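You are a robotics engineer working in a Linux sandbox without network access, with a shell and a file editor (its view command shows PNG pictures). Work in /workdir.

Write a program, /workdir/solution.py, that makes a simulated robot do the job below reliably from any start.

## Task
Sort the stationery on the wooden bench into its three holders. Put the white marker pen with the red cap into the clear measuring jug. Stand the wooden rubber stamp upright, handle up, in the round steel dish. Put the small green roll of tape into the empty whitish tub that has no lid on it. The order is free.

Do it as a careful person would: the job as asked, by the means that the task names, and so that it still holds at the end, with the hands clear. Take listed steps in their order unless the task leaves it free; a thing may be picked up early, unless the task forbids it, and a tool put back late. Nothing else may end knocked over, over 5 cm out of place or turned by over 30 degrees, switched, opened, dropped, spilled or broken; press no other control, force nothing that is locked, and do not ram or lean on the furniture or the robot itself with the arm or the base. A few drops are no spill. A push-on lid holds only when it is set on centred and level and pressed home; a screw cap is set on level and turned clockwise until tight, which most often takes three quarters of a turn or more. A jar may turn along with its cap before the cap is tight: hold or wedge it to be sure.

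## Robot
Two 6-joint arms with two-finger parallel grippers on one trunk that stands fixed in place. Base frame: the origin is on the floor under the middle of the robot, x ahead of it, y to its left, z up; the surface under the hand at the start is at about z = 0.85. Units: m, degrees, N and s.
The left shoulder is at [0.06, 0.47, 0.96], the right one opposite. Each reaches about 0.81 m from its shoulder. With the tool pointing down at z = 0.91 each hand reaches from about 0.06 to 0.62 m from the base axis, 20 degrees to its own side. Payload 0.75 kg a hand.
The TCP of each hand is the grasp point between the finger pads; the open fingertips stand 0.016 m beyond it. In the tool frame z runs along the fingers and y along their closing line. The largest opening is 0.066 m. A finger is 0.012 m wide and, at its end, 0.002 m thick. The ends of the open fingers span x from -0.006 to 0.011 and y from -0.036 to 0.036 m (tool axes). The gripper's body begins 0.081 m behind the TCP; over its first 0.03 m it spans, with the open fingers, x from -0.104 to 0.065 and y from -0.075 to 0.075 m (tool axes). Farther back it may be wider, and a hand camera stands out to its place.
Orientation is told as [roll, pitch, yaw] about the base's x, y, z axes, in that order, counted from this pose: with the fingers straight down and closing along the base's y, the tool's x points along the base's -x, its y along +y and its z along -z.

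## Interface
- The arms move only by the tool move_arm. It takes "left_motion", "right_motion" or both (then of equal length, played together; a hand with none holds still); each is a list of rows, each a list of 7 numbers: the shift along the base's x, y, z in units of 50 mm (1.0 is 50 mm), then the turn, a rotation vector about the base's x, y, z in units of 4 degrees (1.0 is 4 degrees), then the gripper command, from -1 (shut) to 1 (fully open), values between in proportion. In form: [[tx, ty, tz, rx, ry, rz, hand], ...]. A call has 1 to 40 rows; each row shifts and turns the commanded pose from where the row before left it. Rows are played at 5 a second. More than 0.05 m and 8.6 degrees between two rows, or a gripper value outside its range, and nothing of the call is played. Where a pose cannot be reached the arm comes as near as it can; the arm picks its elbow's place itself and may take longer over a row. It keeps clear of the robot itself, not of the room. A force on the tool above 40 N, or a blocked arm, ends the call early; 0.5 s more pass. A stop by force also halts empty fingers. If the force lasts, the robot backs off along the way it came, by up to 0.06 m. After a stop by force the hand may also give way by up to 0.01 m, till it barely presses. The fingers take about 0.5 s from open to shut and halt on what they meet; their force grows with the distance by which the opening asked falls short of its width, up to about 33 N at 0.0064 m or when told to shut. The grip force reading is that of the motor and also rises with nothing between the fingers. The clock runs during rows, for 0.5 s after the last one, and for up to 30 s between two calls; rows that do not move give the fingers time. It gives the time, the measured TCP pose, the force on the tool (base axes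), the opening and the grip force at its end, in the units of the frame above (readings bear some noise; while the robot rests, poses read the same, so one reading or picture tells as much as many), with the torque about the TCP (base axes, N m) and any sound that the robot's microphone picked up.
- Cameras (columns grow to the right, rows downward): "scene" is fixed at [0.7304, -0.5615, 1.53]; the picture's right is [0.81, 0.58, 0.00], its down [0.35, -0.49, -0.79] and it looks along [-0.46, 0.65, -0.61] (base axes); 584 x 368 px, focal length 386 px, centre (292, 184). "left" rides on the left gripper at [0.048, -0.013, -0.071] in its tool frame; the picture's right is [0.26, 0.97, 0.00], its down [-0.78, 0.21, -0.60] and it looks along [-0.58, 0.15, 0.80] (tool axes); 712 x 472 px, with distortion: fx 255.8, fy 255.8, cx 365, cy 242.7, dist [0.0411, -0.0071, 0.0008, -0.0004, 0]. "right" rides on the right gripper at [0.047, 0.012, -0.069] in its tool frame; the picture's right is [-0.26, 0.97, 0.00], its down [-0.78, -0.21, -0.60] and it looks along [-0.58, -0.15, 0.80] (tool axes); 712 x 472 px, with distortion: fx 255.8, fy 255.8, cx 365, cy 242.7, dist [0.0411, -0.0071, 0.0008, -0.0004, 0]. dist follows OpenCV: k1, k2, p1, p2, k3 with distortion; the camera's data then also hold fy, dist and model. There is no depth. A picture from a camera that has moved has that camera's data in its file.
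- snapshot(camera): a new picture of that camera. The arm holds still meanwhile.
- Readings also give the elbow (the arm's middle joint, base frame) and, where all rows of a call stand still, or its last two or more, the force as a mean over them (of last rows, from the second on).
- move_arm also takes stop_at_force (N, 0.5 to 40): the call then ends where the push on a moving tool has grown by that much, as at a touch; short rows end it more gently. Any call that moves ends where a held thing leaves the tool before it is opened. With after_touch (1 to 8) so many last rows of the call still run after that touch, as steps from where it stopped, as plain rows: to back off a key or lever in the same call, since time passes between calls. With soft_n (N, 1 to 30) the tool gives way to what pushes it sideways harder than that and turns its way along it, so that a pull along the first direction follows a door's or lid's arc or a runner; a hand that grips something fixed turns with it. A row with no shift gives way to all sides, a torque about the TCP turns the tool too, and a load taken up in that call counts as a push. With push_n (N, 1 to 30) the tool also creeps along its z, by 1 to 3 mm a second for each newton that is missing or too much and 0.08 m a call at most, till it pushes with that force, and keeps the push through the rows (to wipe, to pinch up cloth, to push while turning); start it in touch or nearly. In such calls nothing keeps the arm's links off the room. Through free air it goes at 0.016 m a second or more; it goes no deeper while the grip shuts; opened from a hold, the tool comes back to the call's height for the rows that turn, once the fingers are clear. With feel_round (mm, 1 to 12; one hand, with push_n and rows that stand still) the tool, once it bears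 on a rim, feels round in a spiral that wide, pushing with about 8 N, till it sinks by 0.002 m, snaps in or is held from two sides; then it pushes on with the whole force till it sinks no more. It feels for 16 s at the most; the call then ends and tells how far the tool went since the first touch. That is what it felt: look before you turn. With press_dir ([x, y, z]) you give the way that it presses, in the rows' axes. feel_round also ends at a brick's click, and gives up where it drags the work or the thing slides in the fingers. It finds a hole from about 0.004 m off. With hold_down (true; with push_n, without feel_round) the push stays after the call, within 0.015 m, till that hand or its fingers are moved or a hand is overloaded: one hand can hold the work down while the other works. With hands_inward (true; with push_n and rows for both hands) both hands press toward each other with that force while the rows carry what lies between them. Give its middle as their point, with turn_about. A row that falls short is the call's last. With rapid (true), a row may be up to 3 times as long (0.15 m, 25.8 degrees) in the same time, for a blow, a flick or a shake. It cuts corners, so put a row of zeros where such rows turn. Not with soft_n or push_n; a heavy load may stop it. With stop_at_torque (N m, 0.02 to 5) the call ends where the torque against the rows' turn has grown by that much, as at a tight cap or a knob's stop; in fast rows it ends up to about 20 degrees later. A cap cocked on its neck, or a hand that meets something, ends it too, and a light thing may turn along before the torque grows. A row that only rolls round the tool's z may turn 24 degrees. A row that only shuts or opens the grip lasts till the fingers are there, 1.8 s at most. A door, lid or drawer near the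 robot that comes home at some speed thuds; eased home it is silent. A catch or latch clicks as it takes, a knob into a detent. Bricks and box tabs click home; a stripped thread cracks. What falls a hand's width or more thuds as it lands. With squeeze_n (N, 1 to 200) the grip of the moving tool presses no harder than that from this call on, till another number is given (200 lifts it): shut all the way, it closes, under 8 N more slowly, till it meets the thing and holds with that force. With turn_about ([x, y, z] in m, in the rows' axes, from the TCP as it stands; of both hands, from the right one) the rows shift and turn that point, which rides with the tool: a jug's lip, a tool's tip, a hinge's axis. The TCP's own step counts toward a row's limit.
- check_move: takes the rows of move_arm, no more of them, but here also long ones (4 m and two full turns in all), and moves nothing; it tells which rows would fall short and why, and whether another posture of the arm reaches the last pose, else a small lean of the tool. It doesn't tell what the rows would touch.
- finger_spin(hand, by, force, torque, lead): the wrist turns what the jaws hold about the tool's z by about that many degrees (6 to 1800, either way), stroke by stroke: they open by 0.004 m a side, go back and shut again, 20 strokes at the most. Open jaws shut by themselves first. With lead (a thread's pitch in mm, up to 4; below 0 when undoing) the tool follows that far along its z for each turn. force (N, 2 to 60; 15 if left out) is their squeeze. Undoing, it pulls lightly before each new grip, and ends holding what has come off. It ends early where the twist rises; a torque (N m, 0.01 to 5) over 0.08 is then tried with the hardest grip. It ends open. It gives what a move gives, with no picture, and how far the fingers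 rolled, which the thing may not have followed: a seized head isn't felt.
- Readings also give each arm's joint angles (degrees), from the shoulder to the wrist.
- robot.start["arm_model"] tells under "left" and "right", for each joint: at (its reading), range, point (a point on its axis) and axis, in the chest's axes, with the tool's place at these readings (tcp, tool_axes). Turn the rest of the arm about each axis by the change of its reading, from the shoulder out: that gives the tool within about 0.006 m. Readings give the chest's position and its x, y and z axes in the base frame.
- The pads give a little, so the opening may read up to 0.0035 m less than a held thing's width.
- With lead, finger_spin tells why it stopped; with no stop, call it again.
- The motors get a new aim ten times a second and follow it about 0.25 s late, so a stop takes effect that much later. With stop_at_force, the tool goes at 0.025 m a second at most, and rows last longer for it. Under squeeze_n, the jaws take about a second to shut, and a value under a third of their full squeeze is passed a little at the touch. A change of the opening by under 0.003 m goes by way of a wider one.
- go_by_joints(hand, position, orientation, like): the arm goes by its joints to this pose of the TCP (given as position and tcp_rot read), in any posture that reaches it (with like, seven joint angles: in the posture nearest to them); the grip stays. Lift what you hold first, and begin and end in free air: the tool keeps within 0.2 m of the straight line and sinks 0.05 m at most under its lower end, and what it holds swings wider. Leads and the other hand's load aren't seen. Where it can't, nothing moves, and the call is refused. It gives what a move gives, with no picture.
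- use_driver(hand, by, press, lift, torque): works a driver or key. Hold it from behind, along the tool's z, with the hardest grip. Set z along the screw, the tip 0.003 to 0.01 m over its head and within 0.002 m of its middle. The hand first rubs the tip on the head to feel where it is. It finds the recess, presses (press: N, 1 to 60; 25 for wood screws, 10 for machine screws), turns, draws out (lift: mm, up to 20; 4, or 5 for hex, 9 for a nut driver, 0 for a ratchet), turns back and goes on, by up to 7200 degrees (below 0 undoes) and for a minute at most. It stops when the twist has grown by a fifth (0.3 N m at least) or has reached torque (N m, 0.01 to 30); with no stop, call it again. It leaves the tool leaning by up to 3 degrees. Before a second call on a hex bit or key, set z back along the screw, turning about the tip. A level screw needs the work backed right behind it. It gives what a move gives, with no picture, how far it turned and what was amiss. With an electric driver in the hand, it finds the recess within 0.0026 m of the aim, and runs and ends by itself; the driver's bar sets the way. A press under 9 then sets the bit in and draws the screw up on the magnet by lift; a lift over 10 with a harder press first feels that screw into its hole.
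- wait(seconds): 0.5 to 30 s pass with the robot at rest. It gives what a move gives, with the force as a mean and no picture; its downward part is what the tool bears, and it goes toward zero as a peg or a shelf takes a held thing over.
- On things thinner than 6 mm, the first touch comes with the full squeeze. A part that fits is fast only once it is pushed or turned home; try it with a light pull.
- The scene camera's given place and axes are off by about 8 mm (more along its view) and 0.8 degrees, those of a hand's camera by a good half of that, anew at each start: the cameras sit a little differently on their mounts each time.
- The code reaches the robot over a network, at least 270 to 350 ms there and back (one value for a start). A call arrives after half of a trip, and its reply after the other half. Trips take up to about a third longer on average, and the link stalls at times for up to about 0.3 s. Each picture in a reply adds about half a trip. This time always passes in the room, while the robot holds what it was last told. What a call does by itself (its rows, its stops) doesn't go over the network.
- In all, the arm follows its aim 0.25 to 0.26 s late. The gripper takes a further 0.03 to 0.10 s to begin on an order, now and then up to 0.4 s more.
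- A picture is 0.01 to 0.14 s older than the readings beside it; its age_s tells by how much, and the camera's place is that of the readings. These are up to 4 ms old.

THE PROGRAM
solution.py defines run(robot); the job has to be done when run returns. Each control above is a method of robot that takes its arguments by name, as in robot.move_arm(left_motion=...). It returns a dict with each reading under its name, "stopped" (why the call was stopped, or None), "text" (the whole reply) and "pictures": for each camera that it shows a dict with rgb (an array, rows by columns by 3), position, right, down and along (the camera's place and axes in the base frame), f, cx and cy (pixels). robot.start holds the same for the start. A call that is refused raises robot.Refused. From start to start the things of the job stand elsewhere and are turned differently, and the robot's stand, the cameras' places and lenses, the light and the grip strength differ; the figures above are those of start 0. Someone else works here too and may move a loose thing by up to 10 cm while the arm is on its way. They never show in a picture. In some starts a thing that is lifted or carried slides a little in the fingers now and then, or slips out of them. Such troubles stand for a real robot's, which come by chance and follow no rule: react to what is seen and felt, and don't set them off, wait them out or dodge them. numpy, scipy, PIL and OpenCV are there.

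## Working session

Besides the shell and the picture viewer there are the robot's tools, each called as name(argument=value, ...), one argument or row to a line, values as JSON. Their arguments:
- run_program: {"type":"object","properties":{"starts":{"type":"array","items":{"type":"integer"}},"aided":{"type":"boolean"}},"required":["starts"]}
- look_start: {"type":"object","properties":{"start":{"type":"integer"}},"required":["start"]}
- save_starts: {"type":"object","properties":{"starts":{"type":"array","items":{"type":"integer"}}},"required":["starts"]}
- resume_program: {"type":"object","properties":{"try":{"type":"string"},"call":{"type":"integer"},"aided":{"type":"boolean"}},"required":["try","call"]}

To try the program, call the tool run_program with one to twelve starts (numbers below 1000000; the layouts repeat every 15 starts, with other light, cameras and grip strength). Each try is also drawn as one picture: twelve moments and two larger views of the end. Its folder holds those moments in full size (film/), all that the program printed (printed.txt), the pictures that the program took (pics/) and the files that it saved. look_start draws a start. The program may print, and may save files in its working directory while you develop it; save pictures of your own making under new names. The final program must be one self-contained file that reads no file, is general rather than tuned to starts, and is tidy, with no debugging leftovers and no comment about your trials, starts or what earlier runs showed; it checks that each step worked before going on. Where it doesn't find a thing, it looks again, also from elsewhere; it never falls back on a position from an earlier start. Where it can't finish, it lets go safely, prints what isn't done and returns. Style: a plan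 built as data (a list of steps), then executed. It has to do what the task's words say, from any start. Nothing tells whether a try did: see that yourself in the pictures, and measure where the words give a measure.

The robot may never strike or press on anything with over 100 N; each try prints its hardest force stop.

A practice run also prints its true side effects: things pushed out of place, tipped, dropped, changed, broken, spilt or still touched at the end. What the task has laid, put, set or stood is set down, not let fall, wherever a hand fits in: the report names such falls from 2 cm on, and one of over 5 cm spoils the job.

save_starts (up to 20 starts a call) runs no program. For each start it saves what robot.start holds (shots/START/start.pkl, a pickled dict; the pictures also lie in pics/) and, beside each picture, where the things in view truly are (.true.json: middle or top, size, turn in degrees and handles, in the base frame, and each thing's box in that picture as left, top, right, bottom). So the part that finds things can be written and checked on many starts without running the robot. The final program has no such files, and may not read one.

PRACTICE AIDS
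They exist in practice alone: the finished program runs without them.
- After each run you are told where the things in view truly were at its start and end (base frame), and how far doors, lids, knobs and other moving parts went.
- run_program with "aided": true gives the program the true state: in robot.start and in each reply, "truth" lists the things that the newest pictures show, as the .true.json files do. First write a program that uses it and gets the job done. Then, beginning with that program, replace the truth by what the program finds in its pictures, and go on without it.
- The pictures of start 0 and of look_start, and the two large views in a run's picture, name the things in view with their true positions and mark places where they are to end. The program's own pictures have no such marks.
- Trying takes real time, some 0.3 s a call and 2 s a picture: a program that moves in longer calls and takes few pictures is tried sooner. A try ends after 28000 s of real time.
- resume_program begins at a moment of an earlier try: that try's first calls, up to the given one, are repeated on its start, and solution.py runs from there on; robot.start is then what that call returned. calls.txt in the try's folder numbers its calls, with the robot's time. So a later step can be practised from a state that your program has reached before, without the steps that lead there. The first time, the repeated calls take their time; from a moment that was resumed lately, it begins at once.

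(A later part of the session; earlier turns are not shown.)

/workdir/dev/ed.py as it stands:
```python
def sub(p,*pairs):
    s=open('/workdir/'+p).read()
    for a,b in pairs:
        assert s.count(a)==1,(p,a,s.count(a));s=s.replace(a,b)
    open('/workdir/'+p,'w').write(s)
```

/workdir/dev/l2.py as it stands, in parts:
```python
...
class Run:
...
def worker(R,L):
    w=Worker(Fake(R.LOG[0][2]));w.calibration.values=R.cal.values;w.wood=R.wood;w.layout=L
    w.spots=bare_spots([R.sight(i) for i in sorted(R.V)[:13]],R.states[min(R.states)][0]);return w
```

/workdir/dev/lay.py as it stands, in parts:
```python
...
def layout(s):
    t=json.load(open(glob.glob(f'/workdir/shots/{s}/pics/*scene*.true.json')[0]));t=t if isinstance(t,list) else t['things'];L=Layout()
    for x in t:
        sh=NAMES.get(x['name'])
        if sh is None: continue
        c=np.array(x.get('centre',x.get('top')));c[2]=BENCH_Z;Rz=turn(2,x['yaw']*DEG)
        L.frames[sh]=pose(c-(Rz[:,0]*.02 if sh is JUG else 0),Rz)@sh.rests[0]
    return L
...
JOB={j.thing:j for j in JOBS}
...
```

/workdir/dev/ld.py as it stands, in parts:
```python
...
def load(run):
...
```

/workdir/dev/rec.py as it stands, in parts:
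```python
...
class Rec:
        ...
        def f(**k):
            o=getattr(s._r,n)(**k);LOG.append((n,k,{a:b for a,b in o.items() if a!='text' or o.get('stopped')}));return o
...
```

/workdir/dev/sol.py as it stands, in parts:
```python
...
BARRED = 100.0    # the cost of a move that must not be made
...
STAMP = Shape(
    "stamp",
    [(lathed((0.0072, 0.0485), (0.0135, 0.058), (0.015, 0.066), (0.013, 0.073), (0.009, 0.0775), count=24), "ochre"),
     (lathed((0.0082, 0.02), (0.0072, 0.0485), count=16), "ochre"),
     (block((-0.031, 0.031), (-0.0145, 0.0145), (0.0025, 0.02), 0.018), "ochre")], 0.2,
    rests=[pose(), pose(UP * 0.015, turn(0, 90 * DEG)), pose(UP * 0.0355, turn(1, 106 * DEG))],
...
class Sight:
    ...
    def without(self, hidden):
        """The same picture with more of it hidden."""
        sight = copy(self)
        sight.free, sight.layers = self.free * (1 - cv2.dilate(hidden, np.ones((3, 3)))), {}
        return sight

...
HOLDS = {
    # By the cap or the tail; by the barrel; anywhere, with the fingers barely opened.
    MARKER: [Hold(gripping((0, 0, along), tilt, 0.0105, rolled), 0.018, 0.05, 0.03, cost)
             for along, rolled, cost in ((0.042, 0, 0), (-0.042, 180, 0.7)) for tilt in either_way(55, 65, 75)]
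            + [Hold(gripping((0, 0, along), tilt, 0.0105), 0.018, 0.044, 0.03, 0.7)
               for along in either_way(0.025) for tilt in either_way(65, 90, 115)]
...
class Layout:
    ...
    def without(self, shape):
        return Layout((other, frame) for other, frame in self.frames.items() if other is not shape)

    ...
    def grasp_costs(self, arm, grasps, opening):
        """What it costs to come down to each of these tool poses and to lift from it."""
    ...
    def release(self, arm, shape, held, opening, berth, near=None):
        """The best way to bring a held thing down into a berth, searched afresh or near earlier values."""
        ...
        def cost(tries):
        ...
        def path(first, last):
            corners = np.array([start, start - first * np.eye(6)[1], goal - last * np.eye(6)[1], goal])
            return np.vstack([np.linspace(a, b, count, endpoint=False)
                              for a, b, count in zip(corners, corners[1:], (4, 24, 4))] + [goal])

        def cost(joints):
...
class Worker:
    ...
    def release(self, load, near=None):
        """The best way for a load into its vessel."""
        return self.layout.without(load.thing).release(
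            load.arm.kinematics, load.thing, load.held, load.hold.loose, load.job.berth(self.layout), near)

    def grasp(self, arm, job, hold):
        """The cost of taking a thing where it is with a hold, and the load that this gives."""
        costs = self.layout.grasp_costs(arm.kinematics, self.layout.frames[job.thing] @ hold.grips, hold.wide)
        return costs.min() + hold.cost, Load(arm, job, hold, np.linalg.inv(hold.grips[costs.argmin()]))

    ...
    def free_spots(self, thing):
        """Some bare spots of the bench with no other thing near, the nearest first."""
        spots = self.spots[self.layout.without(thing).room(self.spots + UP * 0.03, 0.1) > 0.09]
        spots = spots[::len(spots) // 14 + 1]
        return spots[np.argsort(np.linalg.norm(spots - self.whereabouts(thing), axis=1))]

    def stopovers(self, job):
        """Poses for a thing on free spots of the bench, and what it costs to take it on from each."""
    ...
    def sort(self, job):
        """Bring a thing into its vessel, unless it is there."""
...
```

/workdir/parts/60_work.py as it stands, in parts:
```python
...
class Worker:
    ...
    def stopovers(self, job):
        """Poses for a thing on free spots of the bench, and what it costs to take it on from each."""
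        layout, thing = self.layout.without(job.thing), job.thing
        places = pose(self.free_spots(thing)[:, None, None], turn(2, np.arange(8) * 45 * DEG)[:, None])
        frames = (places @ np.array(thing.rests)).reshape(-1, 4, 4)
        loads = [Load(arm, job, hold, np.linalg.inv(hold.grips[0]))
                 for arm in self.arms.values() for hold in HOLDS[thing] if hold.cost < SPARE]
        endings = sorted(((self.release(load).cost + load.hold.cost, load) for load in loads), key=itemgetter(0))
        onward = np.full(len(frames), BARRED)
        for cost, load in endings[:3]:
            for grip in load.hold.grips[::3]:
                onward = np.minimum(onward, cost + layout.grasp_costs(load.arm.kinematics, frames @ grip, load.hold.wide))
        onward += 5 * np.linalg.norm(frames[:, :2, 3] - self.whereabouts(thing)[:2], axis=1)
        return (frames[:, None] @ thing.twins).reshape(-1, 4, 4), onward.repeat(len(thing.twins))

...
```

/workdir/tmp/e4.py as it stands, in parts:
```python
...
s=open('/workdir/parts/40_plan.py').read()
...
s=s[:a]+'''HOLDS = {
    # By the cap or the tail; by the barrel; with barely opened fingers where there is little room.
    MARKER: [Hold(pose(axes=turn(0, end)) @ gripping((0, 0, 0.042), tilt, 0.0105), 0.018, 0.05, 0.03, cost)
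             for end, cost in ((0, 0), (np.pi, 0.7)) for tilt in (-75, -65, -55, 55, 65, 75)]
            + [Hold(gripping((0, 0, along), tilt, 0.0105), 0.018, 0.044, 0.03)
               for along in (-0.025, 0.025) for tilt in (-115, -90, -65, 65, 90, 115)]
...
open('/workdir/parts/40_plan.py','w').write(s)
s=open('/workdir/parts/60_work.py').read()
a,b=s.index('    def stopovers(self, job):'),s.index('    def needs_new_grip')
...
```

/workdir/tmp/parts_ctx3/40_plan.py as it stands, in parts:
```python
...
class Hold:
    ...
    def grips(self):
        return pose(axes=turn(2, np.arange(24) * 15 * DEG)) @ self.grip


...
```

```bash
cd /workdir && cat parts/20_view.py parts/30_find.py
```

```text
# ---------------------------------------------------------------- pictures and calibration

class View:
    """One picture, with the camera's pose as given and as calibrated."""

    def __init__(self, picture, camera, arms):
        self.camera, self.arms = camera, arms    # arms: each hand's joints and opening
        self.rgb = np.asarray(picture["rgb"])
        self.size = np.array(self.rgb.shape[1::-1])
        self.focal, self.centre = picture["f"], np.array([picture["cx"], picture["cy"]])
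        self.lens = np.array(picture.get("dist", np.zeros(5)), float)
        axes = np.array([picture["right"], picture["down"], picture["along"]], float).T
        self.given = pose(picture["position"], Rotation.from_matrix(axes).as_matrix())
        self.frame = self.given

    @property
    def eye(self):
        return self.frame[:3, 3]

    def project(self, points):
        """Pixels of points; those behind or far beside the camera fall well outside the picture."""
        local = (points - self.eye) @ self.frame[:3, :3]
        depth = np.maximum(local[..., 2], 0.4 * np.hypot(local[..., 0], local[..., 1]) + 1e-9)
        x, y = local[..., 0] / depth, local[..., 1] / depth
        k1, k2, p1, p2 = self.lens[:4]
        r2 = x * x + y * y
        radial = 1 + r2 * (k1 + k2 * r2)
        bent = [x * radial + 2 * p1 * x * y + p2 * (r2 + 2 * x * x),
                y * radial + 2 * p2 * x * y + p1 * (r2 + 2 * y * y)]
        return np.stack(bent, -1) * self.focal + self.centre

    def rays(self, pixels):
        """Directions, in the camera's axes, of pixels."""
        matrix = np.array([[self.focal, 0, self.centre[0]], [0, self.focal, self.centre[1]], [0, 0, 1]])
        flat = cv2.undistortPoints(np.asarray(pixels, float).reshape(-1, 1, 2), matrix, self.lens)[:, 0]
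        return np.column_stack([flat, np.ones(len(flat))])


def sample(layer, pixels):
    """A picture layer at any pixels; zero outside the picture."""
    flat = np.asarray(pixels, np.float32).reshape(-1, 2)
    padded = np.zeros((-(-max(len(flat), 1) // 512) * 512, 2), np.float32)
    padded[:len(flat)] = flat
    values = cv2.remap(layer, padded.reshape(-1, 512, 2), None, cv2.INTER_LINEAR)
    return values.reshape((-1,) + layer.shape[2:])[:len(flat)].reshape(pixels.shape[:-1] + layer.shape[2:])


def on_level(frame, rays, z=BENCH_Z):
    """Where a camera's rays meet a level plane."""
    way = rays @ frame[:3, :3].T
    return frame[:3, 3] + way * ((z - frame[2, 3]) / way[:, 2:])


def bench_grid(step, depth=0.9):
    """Points that cover all of the bench that the arms can reach."""
    x, y = np.meshgrid(np.arange(0.14, depth, step), np.arange(-0.6, 0.85, step), indexing="ij")
    return np.stack([x, y, np.full_like(x, BENCH_Z)], -1)


class Calibration:
    """Joint offsets, arm bases and camera mounts, fitted so that the bench's grain coincides in all pictures."""

    PART = {"left": slice(0, 18), "right": slice(18, 36), "scene": slice(36, 42)}
    SPREAD = np.array(([2 * DEG] * 6 + [0.5 * DEG] * 3 + [0.003] * 3 + [0.5 * DEG] * 3 + [0.005] * 3) * 2
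                      + [DEG] * 3 + [0.012] * 3)
    STEP = 0.00125

    def __init__(self, start):
        self.nominal = {hand: Kinematics(start, hand) for hand in HANDS}
        self.values = np.zeros(len(self.SPREAD))
        self.views, self.grains, self.ties = [], [], []
        self.grid = bench_grid(self.STEP).astype(np.float32)
        self.sift = cv2.SIFT_create(nfeatures=2000, contrastThreshold=0.012)

    def arm(self, hand, values=None):
        """The arm as it truly is."""
        own = (self.values if values is None else values)[self.PART[hand]]
        return self.nominal[hand].corrected(own[:6], own[6:12])

    def frame(self, view, values):
        mounted = view.given @ nudge(values[self.PART[view.camera]][-6:])
        if view.camera == "scene":
            return mounted
        joints = view.arms[view.camera][0]
        read = self.nominal[view.camera].forward(joints)
        return self.arm(view.camera, values).forward(joints) @ np.linalg.inv(read) @ mounted

    def place(self, view):
        view.frame = self.frame(view, self.values)

    def grain(self, view):
        """Features of the wood, found in the picture as it would look from straight above."""
        pixels = view.project(self.grid)
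        flat = sample(view.rgb, pixels).astype(np.float32)
        red, green, blue = np.moveaxis(cv2.GaussianBlur(flat, (0, 0), 1.5), -1, 0)
        distance = np.linalg.norm(self.grid - view.eye, axis=-1)
        sharp = distance**2 < 0.005 * view.focal * (view.eye[2] - BENCH_Z)
        wood = sharp & (red > 1.12 * blue) & (red > 45) & (red > green)
        light = np.log(cv2.GaussianBlur(flat.mean(-1), (0, 0), 1) + 10)
        detail = np.clip(128 + 600 * (light - cv2.GaussianBlur(light, (0, 0), 12)), 0, 255).astype(np.uint8)
        found = self.sift.detect(detail, cv2.erode(wood.astype(np.uint8), np.ones((11, 11))))
        upright = [cv2.KeyPoint(*k.pt, k.size, 0, k.response, k.octave) for k in {k.pt: k for k in found}.values()]
        if len(upright) < 20:
            return None
        upright, codes = self.sift.compute(detail, upright)
        spots = sample(self.grid, np.array([k.pt for k in upright]))
        return view.rays(view.project(spots)), codes

    def tie(self, first, second):
        """Indices of the features that two pictures share."""
        spots = [on_level(self.views[i].frame, self.grains[i][0])[:, :2].astype(np.float32) for i in (first, second)]
        pairs = cv2.BFMatcher().knnMatch(self.grains[first][1], self.grains[second][1], k=2)
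        pairs = np.array([(a.queryIdx, a.trainIdx) for a, b in pairs if a.distance < 0.85 * b.distance], int)
        pairs = pairs.reshape(-1, 2)
        pairs = pairs[np.linalg.norm(spots[0][pairs[:, 0]] - spots[1][pairs[:, 1]], axis=1) < 0.09]
        if len(pairs) < 15:
            return pairs[:0]
        _, agree = cv2.findHomography(spots[0][pairs[:, 0]], spots[1][pairs[:, 1]], cv2.RANSAC, 0.002)
        pairs = pairs[agree.ravel() > 0]
        return pairs[::len(pairs) // 60 + 1] if len(pairs) >= 15 else pairs[:0]

    def add(self, view):
        """Tie a picture to the earlier ones."""
        self.place(view)
        grain = self.grain(view)
        if grain is None:
            return
        self.views.append(view)
        self.grains.append(grain)
        new = len(self.views) - 1
        for old in range(new):
            pairs = self.tie(new, old)
            if len(pairs):
                self.ties.append((new, old, grain[0][pairs[:, 0]], self.grains[old][0][pairs[:, 1]]))

    def misfit(self, values):
        """Pixel errors of all tied features."""
        frames = [self.frame(view, values) for view in self.views]
        errors = []
        for first, second, rays, others in self.ties:
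            spots = (on_level(frames[first], rays) + on_level(frames[second], others)) / 2
            for index, seen in ((first, rays), (second, others)):
                local = (spots - frames[index][:3, 3]) @ frames[index][:3, :3]
                errors.append((local[:, :2] / local[:, 2:] - seen[:, :2]).ravel() * self.views[index].focal)
        return np.concatenate(errors)

    def solve(self):
        """Fit all values; returns the median error in pixels."""
        if not self.ties:
            return np.inf
        for tolerance in (8, 4, 2, 1, 0.5, 0.5):
            errors = self.misfit(self.values)
            slopes = np.array([self.misfit(self.values + step) - errors for step in np.eye(len(self.values)) * 1e-6])
            slopes /= 1e-6
            weighted = slopes * 0.05 / (1 + (errors / tolerance) ** 2)
            self.values = self.values - np.linalg.solve(weighted @ slopes.T + np.diag(self.SPREAD**-2),
                                                        weighted @ errors + self.values / self.SPREAD**2)
        for view in self.views:
            self.place(view)
        return np.median(abs(self.misfit(self.values)))

    def tied_pictures(self, camera):
        return len({i for tie in self.ties for i in tie[:2] if self.views[i].camera == camera})


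# ---------------------------------------------------------------- finding things

def ramp(values, low, high):
    return np.clip((values - low) / (high - low), 0, 1).astype(np.float32)


def tints(rgb):
    """Warmth, greenness and lightness of each pixel, on a logarithmic scale."""
    red, green, blue = np.moveaxis(np.log(cv2.GaussianBlur(rgb.astype(np.float32), (0, 0), 0.7) + 6), -1, 0)
    return np.dstack([red - blue, green - 0.55 * red - 0.45 * blue, (red + green + blue) / 3])


def wood_tint(views):
    """The usual tints of the bench in these pictures of one camera."""
    spots = bench_grid(0.01)[8:55, 25:-25].reshape(-1, 3)
    seen = np.vstack([sample(tints(view.rgb), view.project(spots)) for view in views])
    return np.median(seen[(seen[:, 0] > 0.25) & (seen[:, 2] > 4.3)], axis=0)


def covered(view, solids):
    """The mask of the pixels that convex solids take up."""
    mask = np.zeros(view.rgb.shape[:2], np.float32)
    for corners in solids:
        if ((corners - view.eye) @ view.frame[:3, 2]).max() > 0:
            cv2.fillConvexPoly(mask, cv2.convexHull(np.round(view.project(corners)).astype(np.int32)), 1)
    return mask


class Sight:
    """A calibrated picture as layers of the colours that matter, each beside the mask of what is not hidden."""

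    def __init__(self, view, wood, robot_parts):
        self.view = view
        margin = 5 if view.camera == "scene" else 13
        self.free = 1 - cv2.dilate(covered(view, robot_parts), np.ones((margin, margin)))
        self.tints = tints(view.rgb) - wood
        self.layers = {}

    def without(self, hidden):
        """The same picture with more of it hidden."""
        sight = copy(self)
        sight.free, sight.layers = self.free * (1 - cv2.dilate(hidden, np.ones((3, 3)))), {}
        return sight

    def layer(self, colour):
        if colour not in self.layers:
            warmth, greenness, lightness = np.moveaxis(self.tints, -1, 0)
            red, grey = ramp(-greenness, 0.15, 0.4), ramp(-warmth, 0.07, 0.32)
            values = {"red": lambda: red * ramp(warmth, -0.8, -0.5),
                      "green": lambda: ramp(greenness, 0.12, 0.37),
                      "navy": lambda: ramp(-warmth, 0.65, 1) * ramp(-greenness, -0.02, 0.1),
                      "grey": lambda: grey,
                      "white": lambda: grey * ramp(lightness, -0.7, -0.2),
                      "haze": lambda: ramp(-warmth, -0.1, 0.3),
                      "ochre": lambda: ramp(warmth, 0, 0.4) * (1 - red)}[colour]()
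            free = self.free
            if colour == "haze":
                free = free * cv2.erode(np.float32(warmth > -0.42), np.ones((3, 3)))
            self.layers[colour] = np.dstack([values * free, free])
        return self.layers[colour]

    def look_up(self, colour, points):
        return sample(self.layer(colour), self.view.project(points))


def search(cost, middle, spread, rounds, count=160):
    """Cross-entropy search for the values of least cost; returns them and that cost."""
    random = np.random.default_rng(0)
    best, spread = np.array(middle, float), np.diag(spread)
    for _ in range(rounds):
        tries = np.vstack([best, middle + random.normal(size=(count, len(best))) @ spread])
        costs = cost(tries)
        elite = tries[np.argsort(costs)[:count // 8]]
        best, middle = elite[0], elite.mean(0)
        spread = np.linalg.cholesky(0.85 * np.cov(elite.T) + 0.15 * spread.T @ spread + 1e-14 * np.eye(len(best))).T
    return best, costs.min()


def outlines(shape, frame, view):
    """For each piece its colour, points on its outline, and their pixels and outward normals."""
    hulls = []
    for corners, colour in shape.showing(unit(view.eye - frame[:3, 3]) @ frame[:3, :3]):
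        points = carried(frame, corners)
        pixels = view.project(points)
        order = cv2.convexHull(pixels.astype(np.float32), returnPoints=False)[:, 0]
        edges = pixels[np.roll(order, -1)] - pixels[order]
        hulls.append((colour, points[order], pixels[order], edges, unit(edges[:, ::-1] * [1, -1])))
    for colour, points, pixels, edges, normals in hulls:
        lengths = np.linalg.norm(edges, axis=1)
        depth = np.linalg.norm(points.mean(0) - view.eye)
        count = int(np.clip(lengths.sum() * depth / view.focal / shape.spacing, 8, 100))
        marks = np.interp((np.arange(count) + 0.5) / count * lengths.sum(),
                          np.concatenate([[0], np.cumsum(lengths)]), np.arange(len(lengths) + 1))
        edge, part = marks.astype(int), (marks % 1)[:, None]
        spots = points[edge] * (1 - part) + points[(edge + 1) % len(points)] * part
        beside = pixels[edge] + edges[edge] * part + 1.5 * normals[edge]
        bare = np.ones(count, bool)
        for other_colour, _, others, _, other_normals in hulls:
            if others is not pixels and other_colour == colour:
                bare &= ((beside[:, None] - others) * other_normals).sum(-1).max(1) > 0
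        if bare.any():
            yield colour, spots[bare], normals[edge][bare]


class Contrasts:
    """How well each bit of a shape's outline parts its colour from the rest, also when shifted a little."""

    HALF = 8

    def __init__(self, shape, frame, sights, reach):
        self.pivot = carried(frame, shape.corners).mean(0)
        steps = np.arange(-3 * self.HALF, 3 * self.HALF) + 0.5
        profiles, slopes, weights = [np.zeros((0, 4 * self.HALF + 1))], [np.zeros((0, 6))], [np.zeros(0)]
        self.seen = 0.0
        for sight in sights:
            view = sight.view
            if (abs(view.project(self.pivot) - view.size / 2) > 0.7 * view.size).any():
                continue
            free = []
            for colour, points, normals in outlines(shape, frame, view):
                pixels = view.project(points + np.vstack([np.zeros(3), np.eye(3) * 1e-5])[:, None])
                pull = ((pixels[1:] - pixels[0]) * normals).sum(-1).T / 1e-5
                scale = np.linalg.norm(pull, axis=1)
                step = np.maximum(scale * reach, 2) / self.HALF
                strip = sample(sight.layer(colour), pixels[0][:, None] + (normals * step[:, None])[:, None] * steps[:, None])
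                sums = np.pad(np.cumsum(strip, axis=1), ((0, 0), (1, 0), (0, 0)))
                means = (sums[:, self.HALF:] - sums[:, :-self.HALF]) / self.HALF
                inner, outer = means[:, :-self.HALF], means[:, self.HALF:]
                weight = np.sqrt(scale) * (2.5 if colour == "navy" else 1)
                profiles.append((inner[..., 0] * outer[..., 1] - outer[..., 0] * inner[..., 1]) * weight[:, None])
                slopes.append(np.hstack([np.cross(points - self.pivot, pull), pull]) / step[:, None])
                free.append(inner[:, 2 * self.HALF, 1] * outer[:, 2 * self.HALF, 1])
                weights.append(weight * free[-1])
            self.seen += np.concatenate(free).mean()
        self.profiles, self.slopes = np.vstack(profiles), np.vstack(slopes)
        self.weight = np.concatenate(weights).sum() + 1e-9

    def scores(self, twists):
        at = np.clip(twists @ self.slopes.T + 2 * self.HALF, 0, 4 * self.HALF - 1e-6)
        index = at.astype(int) + np.arange(len(self.slopes)) * self.profiles.shape[1]
        low, high = self.profiles.take(index), self.profiles.take(index + 1)
        return (low + (high - low) * (at % 1)).sum(1) / self.weight

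    def moved(self, frame, twist):
        return pose(self.pivot) @ nudge(twist) @ pose(-self.pivot) @ frame


@dataclass
class Sighting:
    frame: np.ndarray
    score: float    # mean contrast along the outline
    seen: float     # in how many pictures' worth the outline is in view

    @property
    def merit(self):
        return self.score * min(self.seen, 1)


def fit(shape, frame, sights, freedom, reaches=(0.012, 0.008, 0.004, 0.002)):
    """Move a shape along the given twists (turn and shift, one a row) until its outline fits."""
    for reach in reaches:
        contrasts = Contrasts(shape, frame, sights, reach)
        steps, _ = search(lambda tries: 0.001 * (tries**2).sum(1) - contrasts.scores(tries @ freedom * reach),
                          np.zeros(len(freedom)), np.full(len(freedom), 0.8), rounds=len(freedom) + 1, count=96)
        frame = contrasts.moved(frame, steps @ freedom * reach)
    contrasts = Contrasts(shape, frame, sights, 0.004)
    return Sighting(frame, contrasts.scores(np.zeros((1, 6)))[0], contrasts.seen)


def on_the_level(shape):
    """The twists that are open to a thing that rests on a level surface."""
    return np.eye(6)[[3, 4, 2]] * [[1], [1], [0.01 if shape.is_round else 20]]


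def sections(shape, rest):
    """Level sections by which a resting shape is searched for: middle, colour, least and greatest radius.

    Each group has to stand out as a whole: the first piece where it is widest, with its foot if it is tall,
    and the underside of a thing that has fallen over.
    """
    corners, colour = shape.pieces[0]
    corners = carried(rest, corners)
    middle = (corners.max(0) + corners.min(0)) / 2 * [1, 1, 0]
    widths = np.linalg.norm((corners - middle)[:, :2], axis=1)
    widest = corners[widths > 0.995 * widths.max(), 2].max()
    groups = [[(middle + UP * widest, colour, np.ptp(corners[:, :2], axis=0).min() / 2, widths.max())]]
    if np.ptp(corners[:, 2]) > 0.08:
        groups[0].append((middle, colour, widths.min(), widths.min()))
    for corners, colour, normal in shape.marks:
        if normal[2] < 0 and rest[2, 2] < 0.7:
            groups.append([(carried(rest, corners).mean(0), colour, 0.008, np.ptp(corners, axis=0).max() / 2)])
    return groups


def likely_spots(group, sights, grid, count):
    """Points of the grid round which a group of sections stands out."""
    step, band = grid[1, 0, 0] - grid[0, 0, 0], 0.011
    stands_out = np.inf
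    for middle, colour, inner, outer in group:
        seen = sum(sight.look_up(colour, grid + UP * middle[2]) for sight in sights)
        cells = int((outer + band) / step)
        radius = np.hypot(*np.mgrid[-cells:cells + 1, -cells:cells + 1]) * step
        inside, outside = (cv2.filter2D(seen, -1, (ring / ring.sum()).astype(np.float32)) for ring in
                           ((radius > inner - band) & (radius <= inner), (radius > outer) & (radius <= outer + band)))
        contrast = inside[..., 0] / (inside[..., 1] + 1e-3) - outside[..., 0] / (outside[..., 1] + 1e-3)
        stands_out = np.minimum(stands_out, contrast * np.minimum(inside[..., 1], outside[..., 1]).clip(0) ** 0.7)
    peaks = stands_out == ndimage.maximum_filter(stands_out, int(0.04 / step))
    return grid[peaks][np.argsort(-stands_out[peaks])[:count]]


def best_turned(shape, rest, spot, sights):
    """The shape at rest, turned about a spot so that its pieces and marks stand out best."""
    frames = pose(spot, turn(2, np.arange(60) * 6 * DEG)) @ rest
    agreement = np.zeros(len(frames))
    for corners, colour, *normal in shape.pieces[1:] + shape.marks:
        middle, size = corners.mean(0), np.ptp(corners, axis=0)
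        cores = [carried(frames, middle + (corners - middle) * np.where(size == size.max(), 0.7, part))
                 for part in (0.6, 1.9)]
        for sight in sights:
            inside, outside = (sight.look_up(colour, points).mean(1) for points in cores)
            facing = (frames[:, :3, :3] @ normal[0] @ unit(sight.view.eye - spot)).clip(0) if normal else 1
            agreement += facing * size.max() * (inside[:, 0] * outside[:, 1] - outside[:, 0] * inside[:, 1])
    return frames[np.argmax(agreement)]


def rough_fits(shape, sights, grid, rests, count):
    """Fits of a shape that rests at the likeliest spots of a grid."""
    fits = []
    for rest in rests:
        for group in sections(shape, rest):
            centred = shifted(rest, -group[0][0] * [1, 1, 0])
            fits += [fit(shape, best_turned(shape, centred, spot, sights), sights, on_the_level(shape), (0.012, 0.006))
                     for spot in likely_spots(group, sights, grid, count)]
    return fits


def refined(shape, rough, sights, freedom):
    """The best of some rough fits, after a finer fit of the likeliest."""
    frames = [found.frame @ twin for found in sorted(rough, key=attrgetter("merit"))[-3:] for twin in shape.twins]
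    return max((fit(shape, frame, sights, freedom, (0.008, 0.004, 0.002)) for frame in frames), key=attrgetter("merit"))


def find(shape, sights, grid, rests, count):
    """The best fit of a shape that rests anywhere on the grid."""
    return refined(shape, rough_fits(shape, sights, grid, rests, count), sights, on_the_level(shape))
```

```bash
cd /workdir && cat tmp/b16.py && cat dev/lay.py && cat dev/x4.py && cat dev/build.py
```

```text
import sys,time;sys.path.insert(0,'/workdir/dev')
from lay import *
def show(w,sh):
    t=time.time()
    try: l=w.choose(JOB[sh]);return f"{sh.name} {l.arm.hand[0]}{HOLDS[sh].index(l.hold)} g{w.grasp(l.arm,l.job,l.hold)[0]:.1f} r{w.release(l).cost:.1f} {time.time()-t:.0f}s"
    except Trouble as e: return str(e)
if sys.argv[1]=='0':
    R=Run('012_start2');print(show(worker(R,R.states[min(R.states)][0]),STAMP))
for s in map(int,sys.argv[1:]):
    w=fake(s);print(s,[show(w,sh) for sh in THINGS],flush=True)
from l2 import *
import json,glob
def layout(s):
    t=json.load(open(glob.glob(f'/workdir/shots/{s}/pics/*scene*.true.json')[0]));t=t if isinstance(t,list) else t['things'];L=Layout()
    for x in t:
        sh=NAMES.get(x['name'])
        if sh is None: continue
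        c=np.array(x.get('centre',x.get('top')));c[2]=BENCH_Z;Rz=turn(2,x['yaw']*DEG)
        L.frames[sh]=pose(c-(Rz[:,0]*.02 if sh is JUG else 0),Rz)@sh.rests[0]
    return L
def fake(s):
    w=Worker(Fake(pickle.load(open(f'/workdir/shots/{s}/start.pkl','rb'))));w.layout=layout(s)
    g=bench_grid(.04).reshape(-1,3);ys=[f[1,3] for f in w.layout.frames.values()]
    w.spots=g[(abs(g[:,0]-.4)<.11)&(g[:,1]>min(ys))&(g[:,1]<max(ys))];return w
JOB={j.thing:j for j in JOBS}
def fallen(w,sh,rest,rng):
    """a random resting pose near the way from the thing to its vessel"""
    L=w.layout.without(sh);a,b=w.layout.frames[sh][:3,3],L.frames[JOB[sh].vessel][:3,3]
    while 1:
        p=a+rng.uniform()*(b-a)+rng.normal(size=3)*.045;p[2]=BENCH_Z
        T=pose(p,turn(2,rng.uniform(0,7)))@shifted(rest,-sh.centre(rest)*[1,1,0])
        if p[0]>.23 and not L.vessel_at(p) and L.room(carried(T,sh.corners)).min()>0: return T
import sys as _sys
_run=run;_T=[None]
_NAMES={'marker pen':MARKER,'sample jug':JUG,'tested stamp':STAMP,'parts dish':DISH,'insulating tape':TAPE,'returns tub':TUB}
_OUT=[]
def say(*a): _OUT.append(' '.join(map(str,a)))
def _r(v,k=1000): return np.round(np.asarray(v)*k).astype(int).tolist()
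def _truth():
    out={}
    for n,k,o in LOG[-3:]:
        for t in o.get('truth') or []:
            if t['name'] in _NAMES: out[_NAMES[t['name']]]=t
    return out
def _err(sh,T):
    t=_truth().get(sh)
    if t is None: return ''
    c=np.array(t.get('centre',t.get('top')));m=sh.centre(T) if sh is not DISH else T[:3,3]+UP*.014
    return f"err {_r(m-c)} tilt {t.get('tilt')}"
def _now():
    return f"[{len(LOG)-1} {next((o['time'] for n,k,o in LOG[::-1] if 'time' in o),0):.0f}s]"
def wrap(owner,name,after=None,before=None):
    f=owner[name] if isinstance(owner,dict) else getattr(owner,name)
    def g(*a,**k):
        if before: before(*a,**k)
        try: r=f(*a,**k)
        except Trouble as e: say(_now(),name,'TROUBLE',e);raise
        except Exception: import traceback;say(_now(),name,'ERROR',traceback.format_exc());raise
        if after: after(r,*a,**k)
        return r
    g.__name__=name
    owner.__setitem__(name,g) if isinstance(owner,dict) else setattr(owner,name,g)
G=globals()
def _ph(v,w,c): NOTES.append(('view',len(LOG)-1,v.__dict__,v.arms,LOG[-1][2].get('truth')))
wrap(Worker,'photograph',_ph)
def _cal(r,w): NOTES.append(('cal',w.calibration.values));NOTES.append(('wood',w.wood))
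wrap(Worker,'calibrate',_cal)
wrap(G,'find_on_bench',lambda f,sh,*a:say('  locate',sh.name,f'{f.score:.2f} seen {f.seen:.1f}',_r(f.frame[:3,3]),_err(sh,f.frame)))
wrap(G,'track',lambda f,sh,s,L:say('  track',sh.name,f'{f.score:.2f} seen {f.seen:.1f} shift {1000*distance_between(sh,f.frame,L.frames[sh]):.1f}',_err(sh,f.frame)))
wrap(G,'in_the_fingers',lambda f,sh,held,tool,s:say('  held',sh.name,f'{f.score:.2f} seen {f.seen:.1f} shift {1000*distance_between(sh,f.frame,tool@held):.1f} rot {_r(rotation_between(held,np.linalg.inv(tool)@f.frame),1/DEG)}',_err(sh,f.frame)))
def _w(w,*a,**k):
    say(_now(),'watch',a[0].name if a and a[0] else '');NOTES.append(('state',len(LOG),{s.name:f for s,f in w.layout.frames.items()},w.load and (w.load.arm.hand,w.load.thing.name,w.load.held)))
wrap(Worker,'watch',None,_w)
wrap(Worker,'choose',lambda m,w,j:say(_now(),'choose',j.thing.name,m.arm.hand,'hold',HOLDS[j.thing].index(m.hold)))
wrap(Worker,'needs_new_grip',lambda r,w:r and say(_now(),'NEW GRIP'))
wrap(Worker,'descend',None,lambda w,a,way,n:w.load and say(_now(),'descend lowest',_r(carried(way[0]@w.load.held,w.load.thing.corners)[:,2].min()),'mid',_r(w.load.thing.centre(way[0]@w.load.held))))
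wrap(Worker,'look_round',None,lambda w,p:(say(_now(),'look_round',_r(p)),NOTES.append(('round',len(LOG),{s.name:f for s,f in w.layout.frames.items()},p))))
wrap(Worker,'recover',None,lambda w:say(_now(),'RECOVER'))
wrap(Worker,'sort');wrap(Worker,'stand_back')
wrap(Worker,'stopover',lambda r,w,l,f,o:w.load and say(_now(),'stopover',r[1] is not None and _r(r[1][:3,3]),f'{r[0]:.1f} of',len(f)))
wrap(G,'find_in',lambda f,v,sh,*a:say('  find_in',v.name,sh.name,f'{f.score:.2f} seen {f.seen:.1f} tilt {np.degrees(np.arccos(f.frame[2,2])):.0f}',_err(sh,f.frame)))
wrap(G,'bare_spots',lambda r,*a:say('  spots',len(r)))
wrap(Arm,'follow',lambda r,a,tools,*k:say(_now(),'follow',a.hand,'to',_r(tools[-1][:3,3]),'err',_r((a.tool-tools[-1])[:3,3],1e4),_r(rotation_between(tools[-1],a.tool),10/DEG),'F',LOG[-1][2][a.hand+'_contact_force']))
wrap(Arm,'set_opening',lambda r,a,o:say(_now(),'opening',o,a.opening,LOG[-1][2][a.hand+'_grasp_force']))
def run(robot):
    PLAN[:]=[(getattr(Worker,s[0].__name__),*s[1:]) for s in PLAN]
    try: _run(Rec(robot))
    finally:
        dump();open('trace.txt','w').write('\n'.join(_OUT)+'\n')
import glob,sys
src=''.join(open(f).read() for f in sorted(glob.glob('/workdir/parts/*.py')))
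open('/workdir/dev/sol.py','w').write(src)
if len(sys.argv)>1:
    tail='' if sys.argv[1]=='clean' else open('/workdir/dev/rec.py').read()+open(sys.argv[1]).read()
    open('/workdir/solution.py','w').write(src+tail)
```

```bash
cd /workdir && export OMP_NUM_THREADS=1 OPENBLAS_NUM_THREADS=1 && python3 dev/build.py && cat dev/l2.py && cat > tmp/c1.py <<'E'
import sys,time;sys.path.insert(0,'/workdir/dev')
from lay import *
R=Run('012_start2');w=worker(R,R.states[min(R.states)][0])
job=JOB[STAMP]
print({s.name:np.round(f[:3,3],3).tolist() for s,f in w.layout.frames.items()})
print(np.round(w.layout.frames[STAMP],3), len(w.spots))
fs=w.free_spots(STAMP);print(np.round(fs,2).tolist())
frames,onward=w.stopovers(job);print(len(frames),(onward<BARRED).sum(), np.sort(onward)[:10].round(1))
for hold,arm in product(HOLDS[STAMP],w.arms.values()):
    c,l=w.grasp(arm,job,hold)
    if c<BARRED:
        costs=w.layout.without(STAMP).grasp_costs(arm.kinematics,frames@np.linalg.inv(l.held),hold.loose)
        ok=costs<BARRED
        print(arm.hand,HOLDS[STAMP].index(hold),round(c,1),'laydown ok',ok.sum(),'onward of those',np.sort(onward[ok])[:5].round(1), 'rel',w.release(l).cost.round(1))
        print(np.round(w.layout.frames[STAMP]@np.linalg.inv(l.held),2))
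E
python3 tmp/c1.py
```

```text
from ld import *
SHAPES=VESSELS+THINGS;BY={s.name:s for s in SHAPES}
class Run:
    def __init__(s,run):
        s.LOG,s.NOTES=pickle.load(open(f'/workdir/runs/{run}/log.pkl','rb'))
        s.cal=Calibration(s.LOG[0][2]);s.cal.values=[n[1] for n in s.NOTES if n[0]=='cal'][-1]
        s.wood=[n[1] for n in s.NOTES if n[0]=='wood'][-1];s.V={}
        for n in s.NOTES:
            if n[0]=='view':
                v=View.__new__(View);v.__dict__.update(n[2]);v.truth=n[4];s.cal.place(v);s.V[n[1]]=v
        s.states={n[1]:(Layout({BY[k]:f for k,f in n[2].items()}),n[3] and (n[3][0],BY[n[3][1]],n[3][2])) for n in s.NOTES if n[0]=='state'}
    def sight(s,i):
        v=s.V[i];return Sight(v,s.wood[v.camera],[p for h,(q,o) in v.arms.items() for p in robot_parts(s.cal.arm(h),q,o,h==v.camera)])
    def watch(s,call):
        """call = number in the trace line"""
        L,load=s.states[call+1];S=[s.sight(call+k) for k in(1,2,3)]
        tool=load and s.cal.arm(load[0]).forward(S[0].view.arms[load[0]][0])
        return L,load,tool,S
    def truth(s,S): return {NAMES[t['name']]:t for x in S for t in x.view.truth or [] if t['name'] in NAMES}
def crop(im,uv,half,size=420):
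    x,y=np.round(uv).astype(int);im=cv2.copyMakeBorder(im,1000,1000,1000,1000,cv2.BORDER_CONSTANT)
    x=np.clip(x,-500,1200);y=np.clip(y,-500,900)
    return cv2.resize(im[1000+y-half:1000+y+half,1000+x-half:1000+x+half],(size,size),interpolation=cv2.INTER_CUBIC)
def zoom(s,items,p,r=.07,size=420,im=None,mask=True):
    v=s.view;half=int(np.clip(r*v.focal/np.linalg.norm(p-v.eye),20,240));c=np.round(v.project(p));im=(v.rgb if im is None else im).copy()
    if mask: im[...,2]=np.where(s.free>0,im[...,2],140)
    im=crop(im,c,half,size);k=size/2/half
    for (sh,T),col in zip(items,[(0,255,255),(255,0,255),(255,255,0),(0,255,0)]*3):
        for _,P,n in outlines(sh,T,v):
            for u in (v.project(P)-c+half+.5)*k-.5: cv2.circle(im,tuple(np.round(np.clip(u,-1e4,1e4)*8).astype(int)),12,col,-1,cv2.LINE_AA,3)
    return im
def grey(a): return np.dstack([np.uint8(np.clip(a,0,1)*255)]*3)
class Fake:
    def __init__(s,start): s.start=start
def worker(R,L):
    w=Worker(Fake(R.LOG[0][2]));w.calibration.values=R.cal.values;w.wood=R.wood;w.layout=L
    w.spots=bare_spots([R.sight(i) for i in sorted(R.V)[:13]],R.states[min(R.states)][0]);return w
{'tub': [0.513, -0.141, 0.85], 'dish': [0.564, 0.023, 0.85], 'jug': [0.497, 0.189, 0.85], 'tape': [0.262, -0.105, 0.85], 'marker': [0.284, 0.15, 0.859], 'stamp': [0.438, 0.074, 0.886]}
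[[ 0.084  0.952  0.293  0.438]
 [ 0.263 -0.305  0.915  0.074]
 [ 0.961  0.    -0.276  0.886]
 [ 0.     0.     0.     1.   ]] 25
[[0.38, 0.08, 0.85], [0.38, 0.04, 0.85], [0.38, 0.0, 0.85], [0.34, 0.04, 0.85], [0.34, 0.0, 0.85], [0.38, -0.04, 0.85], [0.3, 0.04, 0.85], [0.38, -0.08, 0.85]]
384 128 [0.4 0.4 0.4 0.4 0.4 0.4 0.4 0.4 0.4 0.4]
right 15 8.0 laydown ok 29 onward of those [100.3 100.3 100.3 100.3 100.3] rel 1513.6
[[-0.25 -0.95  0.17  0.44]
 [-0.79  0.3   0.53  0.09]
 [-0.56 -0.   -0.83  0.9 ]
 [ 0.    0.    0.    1.  ]]
right 16 8.2 laydown ok 26 onward of those [100.3 100.3 100.3 100.3 100.3] rel 1513.5
[[ 0.25  0.95  0.17  0.44]
 [ 0.79 -0.3   0.53  0.09]
 [ 0.56  0.   -0.83  0.9 ]
 [ 0.    0.    0.    1.  ]]
left 20 11.9 laydown ok 38 onward of those [100.3 100.3 100.3 100.3 100.3] rel 194.0
[[-0.55  0.29  0.78  0.44]
 [-0.07  0.92 -0.4   0.09]
 [-0.83 -0.28 -0.48  0.91]
 [ 0.    0.    0.    1.  ]]
```

```bash
cd /workdir && export OMP_NUM_THREADS=1 OPENBLAS_NUM_THREADS=1 && python3 - <<'E'
import sys;sys.path.insert(0,'dev')
from ed import sub
sub('parts/60_work.py',
("""        for cost, load in endings[:3]:
            for grip in load.hold.grips[::3]:
                onward = np.minimum(onward, cost + layout.grasp_costs(load.arm.kinematics, frames @ grip, load.hold.wide))
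""","""        for cost, load in endings:
            for grip in load.hold.grips[::3]:
                dear = onward > cost + 3
                if dear.any():
                    onward[dear] = np.minimum(onward[dear], cost + layout.grasp_costs(
                        load.arm.kinematics, frames[dear] @ grip, load.hold.wide))
"""))
E
python3 dev/build.py && time python3 tmp/c1.py | grep -v '^ *\[' ; time python3 tmp/b16.py 0
```

```text
{'tub': [0.513, -0.141, 0.85], 'dish': [0.564, 0.023, 0.85], 'jug': [0.497, 0.189, 0.85], 'tape': [0.262, -0.105, 0.85], 'marker': [0.284, 0.15, 0.859], 'stamp': [0.438, 0.074, 0.886]}
384 288 [0.5 0.5 0.5 0.5 0.5 0.5 0.5 0.5 0.5 0.5]
right 15 8.0 laydown ok 29 onward of those [6.9 6.9 6.9 7.5 8.9] rel 1513.6
right 16 8.2 laydown ok 26 onward of those [6.9 6.9 7.5 8.9 9.1] rel 1513.5
left 20 11.9 laydown ok 38 onward of those [0.5 0.7 0.7 0.7 0.7] rel 194.0
stamp l20 g11.9 r194.0 5s
0 ['tape r6 g0.2 r4.9 3s', 'marker l3 g0.5 r0.5 4s', 'stamp r4 g0.2 r0.0 2s']
real	0m5.550s
user	0m5.285s
sys	0m0.203s

real	0m13.921s
user	0m13.580s
sys	0m0.219s
```

```bash
cd /workdir && cat dev/am.py && cat dev/x4.py dev/am.py > tmp/x.py && python3 dev/build.py tmp/x.py && echo ok
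```

```text
_AM={'left': {'at': [0.08, -17.86, 0.0, 85.39, -0.09, 112.77, 0.13], 'range': [[-175.0, 175.0], [-104.0, 70.0], [0.0, 0.0], [2.0, 178.0], [-175.0, 175.0], [-105.0, 126.0], [-175.0, 175.0]], 'point': [[0.06, 0.47, -0.0481], [0.06, 0.47, 0.0], [0.06, 0.47, 0.0], [0.0247, 0.47, 0.3038], [0.2095, 0.4698, 0.3803], [0.3019, 0.4697, 0.4185], [0.3013, 0.4698, 0.3137]], 'axis': [[0.0, 0.0, -1.0], [0.0013, 1.0, 0.0], [0.0, 0.0, 0.0], [0.0013, 1.0, 0.0], [-0.9241, 0.0012, -0.3823], [0.0007, 1.0, 0.0014], [0.0052, -0.0014, 1.0]], 'slides': [False, False, False, False, False, False, False], 'tcp': [0.3009, 0.47, 0.2187], 'tool_axes': [[-1.0, -0.0023, 0.0044], [-0.0023, 1.0, 0.0014], [-0.0044, 0.0014, -1.0]]}, 'right': {'at': [59.63, 14.88, 0.0, 45.8, 0.02, 119.92, 59.6], 'range': [[-175.0, 175.0], [-104.0, 70.0], [0.0, 0.0], [2.0, 178.0], [-175.0, 175.0], [-105.0, 126.0], [-175.0, 175.0]], 'point': [[0.06, -0.47, -0.048], [0.06, -0.47, 0.0], [0.06, -0.47, 0.0], [0.1281, -0.3539, 0.2746], [0.2162, -0.2034, 0.3726], [0.2603, -0.1282, 0.4216], [0.2597, -0.1291, 0.3168]], 'axis': [[0.0, 0.0, 1.0], [-0.8628, 0.5056, 0.0], [0.0, 0.0, 0.0], [-0.8628, 0.5056, 0.0], [0.4408, 0.7522, 0.4897], [-0.8629, 0.5054, 0.0003], [-0.0056, -0.0089, -0.9999]], 'slides': [False, False, False, False, False, False, False], 'tcp': [0.2593, -0.13, 0.2218], 'tool_axes': [[-1.0, 0.0001, 0.0048], [0.0, 1.0, -0.0089], [-0.0048, -0.0089, -0.9999]]}}
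_run4=run
def run(robot):
    robot.start.setdefault('arm_model',_AM);_run4(robot)
ok
```

resume_program(
  try="011_start2",
  call=49,
  aided=true,
)

```text
start 2: the program ran to its end; ended at 802 s after 283 calls; force stops 0; side effects: none; picture: runs/014_start2/film.png
truly, at the start (base frame, m): marker pen middle [0.285, 0.151, 0.859], turned -155.0 degrees; sample jug middle [0.515, 0.19, 0.922], turned 0.0 degrees; tested stamp middle [0.441, -0.024, 0.889], turned 56.0 degrees; parts dish top [0.568, 0.024, 0.864], turned 87.0 degrees; insulating tape middle [0.264, -0.105, 0.859], turned 114.0 degrees; returns tub middle [0.516, -0.14, 0.9], turned -170.0 degrees; parts scale tare button middle [0.564, 0.455, 0.869], slid to -0.0 (shut 0.0, open 0.002)
truly, at the end (base frame, m): marker pen middle [0.508, 0.19, 0.91], turned -86.0 degrees; sample jug middle [0.516, 0.192, 0.922], turned -1.0 degrees; tested stamp middle [0.565, 0.029, 0.903], turned 101.0 degrees; parts dish top [0.568, 0.024, 0.864], turned 87.0 degrees; insulating tape middle [0.522, -0.135, 0.863], turned -133.0 degrees; returns tub middle [0.516, -0.14, 0.9], turned -170.0 degrees
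truly, parts that move: parts scale tare button slides from 0 (shut) to 2 (open) mm: -0 at the start, -0 to -0 on the way, -0 at the end; degreaser spray trigger turns from 0 (shut) to 20 (open) degrees: -0 at the start, -0 to -0 on the way, -0 at the end
sort the stamp into the dish failed: the stamp is not found
sort the marker into the jug failed: the left arm stopped: stopped in row 1 (left hand): the held thing left the tool; the commanded pose is now the measured one
Done: the stamp into the dish
Done: the tape into the tub
Done: the marker into the jug
```

```bash
cd /workdir && grep -v '  track' runs/014_start2/trace.txt | cut -c1-170
```

```text
  locate tub 0.54 seen 9.2 [512, -141, 850] err [-4, -1, 0] tilt 0
  locate dish 0.60 seen 9.4 [564, 23, 850] err [-4, -1, 0] tilt None
  locate jug 0.27 seen 6.5 [497, 189, 850] err [2, -1, 0] tilt 0
  locate tape 0.58 seen 7.5 [261, -106, 850] err [-3, -1, 0] tilt 0
  locate marker 0.65 seen 6.8 [284, 150, 859] err [-2, -1, 0] tilt 0
  locate stamp 0.29 seen 7.5 [438, 74, 886] err [-2, 0, -1] tilt 106
  spots 25
[31 213s] choose stamp left hold 20
[32 231s] opening 0.036 0.036 0.2
[34 241s] watch stamp
[38 246s] follow left to [439, 91, 905] err [0, -17, 6] [-3, 5, -2] F [-9.0, 8.6, 4.2]
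[38 246s] watch stamp
[42 250s] opening 0 0.0201 33.1
[43 252s] follow left to [440, 88, 957] err [-1, -2, -29] [3, 3, 2] F [-0.3, -1.5, -8.5]
[43 252s] watch 
  held stamp 0.35 seen 1.9 shift 0.0 rot [0, 0, 0] err [-2, -2, -1] tilt 106
[46 252s] NEW GRIP
[46 252s] stopover [380, 80, 865] 2.3 of 384
[48 271s] watch 
  held stamp 0.40 seen 2.1 shift 0.0 rot [0, 0, 0] err [-10, -1, 1] tilt 91
[51 271s] stopover [380, 80, 865] 2.3 of 384
[51 271s] descend lowest 851 mid [352, 52, 866]
[52 276s] follow left to [356, 90, 869] err [20, -18, 38] [-4, -1, -1] F [0.9, -2.9, 6.1]
[52 276s] watch 
  held stamp 0.40 seen 2.1 shift 0.0 rot [0, 0, 0] err [-8, -1, 1] tilt 91
[56 279s] opening 0.032 0.0318 0.0
[57 281s] follow left to [356, 90, 919] err [0, 10, -6] [0, 2, -3] F [0.9, -0.2, -8.8]
[58 283s] opening 0.066 0.066 0.0
[58 283s] look_round [382, 78, 870]
[66 304s] sort TROUBLE the stamp is not found
[66 304s] RECOVER
[67 307s] opening 0.066 0.066 0.0
[68 309s] opening 0.066 0.066 0.1
  locate tub 0.51 seen 9.0 [512, -141, 850] err [-4, -1, 0] tilt 0
  locate dish 0.55 seen 10.0 [564, 22, 850] err [-4, -2, 0] tilt None
  locate jug 0.27 seen 7.4 [498, 191, 850] err [2, -1, 0] tilt 0
  locate tape 0.60 seen 7.8 [261, -106, 850] err [-3, -1, 0] tilt 0
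  locate marker 0.62 seen 7.3 [283, 150, 859] err [-2, -1, 0] tilt 0
  locate stamp 0.34 seen 7.8 [386, 76, 865] err [-5, -3, 0] tilt 90
[98 392s] choose stamp left hold 2
[99 401s] opening 0.064 0.066 0.0
[100 409s] watch stamp
[103 409s] look_round [477, 96, 865]
[110 428s] choose stamp left hold 2
[111 432s] opening 0.064 0.066 0.1
[112 436s] watch stamp
[116 441s] follow left to [427, 50, 868] err [2, 8, 5] [-3, -4, 3] F [2.7, -4.4, 4.2]
[116 441s] watch stamp
[120 444s] opening 0 0.0282 32.9
[121 447s] follow left to [428, 52, 917] err [7, -19, 22] [-5, -1, -1] F [0.5, -0.3, -8.5]
[121 447s] watch 
  held stamp 0.50 seen 1.5 shift 0.0 rot [0, 0, 0] err [-7, -3, -3] tilt 90
[125 457s] watch dish
  held stamp 0.51 seen 1.6 shift 11.1 rot [3, 6, -1] err [0, 0, 1] tilt 3
[129 461s] watch dish
  held stamp 0.50 seen 1.6 shift 0.0 rot [0, 0, 0] err [1, 1, 2] tilt 6
[132 461s] descend lowest 867 mid [561, 27, 904]
[133 466s] follow left to [552, 23, 929] err [-4, 2, 17] [2, -6, 2] F [2.9, -5.0, 6.2]
[133 466s] watch dish
  held stamp 0.41 seen 1.5 shift 0.0 rot [0, 0, 0] err [0, 1, 1] tilt 6
[137 469s] opening 0.052 0.0519 0.3
[138 471s] follow left to [552, 23, 979] err [-7, -2, 1] [-1, 3, -3] F [0.6, -0.4, -7.7]
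[139 473s] opening 0.066 0.066 0.0
[139 473s] look_round [565, 23, 850]
  find_in dish stamp 0.42 seen 4.0 tilt 1 err [-4, -1, 4] tilt 0
[146 486s] choose tape right hold 6
[148 500s] opening 0.036 0.036 0.1
[149 507s] watch tape
[153 512s] follow right to [237, -100, 872] err [-3, 9, 2] [-1, 1, -3] F [1.9, 2.8, 7.3]
[153 512s] watch tape
[157 515s] opening 0 0.0135 33.3
[158 517s] follow right to [236, -99, 921] err [1, -11, -11] [-1, 0, -2] F [0.2, 1.1, -9.3]
[158 517s] watch 
  held tape 0.75 seen 1.5 shift 0.0 rot [0, 0, 0] err [-2, 3, -1] tilt 0
[162 526s] watch tub
  held tape 0.88 seen 1.4 shift 4.3 rot [0, 3, 0] err [-4, -1, -1] tilt 17
[165 526s] descend lowest 869 mid [516, -135, 886]
[166 532s] follow right to [516, -155, 906] err [0, 5, -52] [-1, 3, -3] F [5.3, 5.6, 5.4]
[166 532s] watch tub
  held tape 0.20 seen 0.6 shift 0.0 rot [0, 0, 0] err [-5, -2, -2] tilt 15
[170 535s] opening 0.023 0.0231 0.0
[171 538s] follow right to [514, -156, 1010] err [3, 2, 10] [-3, -4, 1] F [27.9, 22.6, 9.1]
[172 540s] opening 0.066 0.066 0.1
[172 540s] look_round [512, -141, 850]
  find_in tub tape 0.63 seen 1.4 tilt 18 err [-3, -1, 10] tilt 0
[179 555s] choose marker left hold 3
[181 569s] opening 0.05 0.0498 0.1
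[182 575s] watch marker
[186 580s] follow left to [239, 130, 868] err [-15, -17, 10] [-4, 1, 1] F [-3.8, -3.6, 11.7]
[186 580s] watch marker
[190 583s] opening 0 0.0189 33.5
[191 586s] follow left to [238, 130, 918] err [21, 18, -16] [0, 0, 1] F [0.2, -0.1, -8.8]
[191 586s] watch 
  held marker 0.51 seen 1.9 shift 0.0 rot [0, 0, 0] err [-3, -1, -1] tilt 2
[195 589s] sort TROUBLE the left arm stopped: stopped in row 1 (left hand): the held thing left the tool; the commanded pose is now the measured one
[195 589s] RECOVER
[196 590s] opening 0 0.0 22.7
[197 592s] opening 0.066 0.066 0.1
[198 594s] opening 0.066 0.066 0.1
  locate tub 0.49 seen 9.7 [512, -141, 850] err [-4, -1, 0] tilt 0
  locate dish 0.54 seen 10.0 [564, 23, 850] err [-4, -1, 0] tilt None
  locate jug 0.28 seen 6.7 [498, 191, 850] err [2, -2, 0] tilt 0
  locate marker 0.65 seen 6.8 [277, 147, 859] err [-2, -2, 0] tilt 18
[228 676s] choose marker left hold 3
[229 685s] opening 0.05 0.0501 0.0
[230 691s] watch marker
[234 696s] follow left to [232, 130, 868] err [-14, -18, 9] [-3, 1, 0] F [-1.9, -2.2, 8.1]
[234 696s] watch marker
[238 699s] opening 0 0.018 33.3
[239 701s] follow left to [231, 129, 918] err [8, 7, -13] [2, 3, -2] F [-0.7, 0.6, -8.9]
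[239 701s] watch 
  held marker 0.50 seen 1.9 shift 0.0 rot [0, 0, 0] err [-3, 0, -1] tilt 19
[243 710s] watch jug
  held marker 0.42 seen 1.1 shift 6.9 rot [1, 0, 3] err [-2, -2, -1] tilt 64
[246 710s] descend lowest 854 mid [507, 188, 915]
[247 716s] follow left to [505, 169, 959] err [19, -1, 3] [3, -1, 0] F [2.0, -0.2, 6.1]
[247 716s] watch jug
  held marker 0.24 seen 1.6 shift 0.0 rot [0, 0, 0] err [-1, -2, -1] tilt 61
[251 720s] opening 0.03 0.0297 0.1
[252 724s] follow left to [498, 173, 1125] err [4, -11, 29] [-3, -4, 0] F [0.4, -1.3, -6.4]
[253 725s] opening 0.066 0.0657 0.0
[253 725s] look_round [497, 192, 850]
  find_in jug marker 0.35 seen 4.0 tilt 42 err [-2, -1, 0] tilt 52
[261 753s] watch 
[264 753s] look_round [564, 23, 850]
  find_in dish stamp 0.40 seen 4.0 tilt 1 err [-4, -1, 4] tilt 0
[271 770s] look_round [512, -141, 850]
  find_in tub tape 0.63 seen 1.4 tilt 17 err [-3, -1, 10] tilt 0
[280 801s] watch 
```

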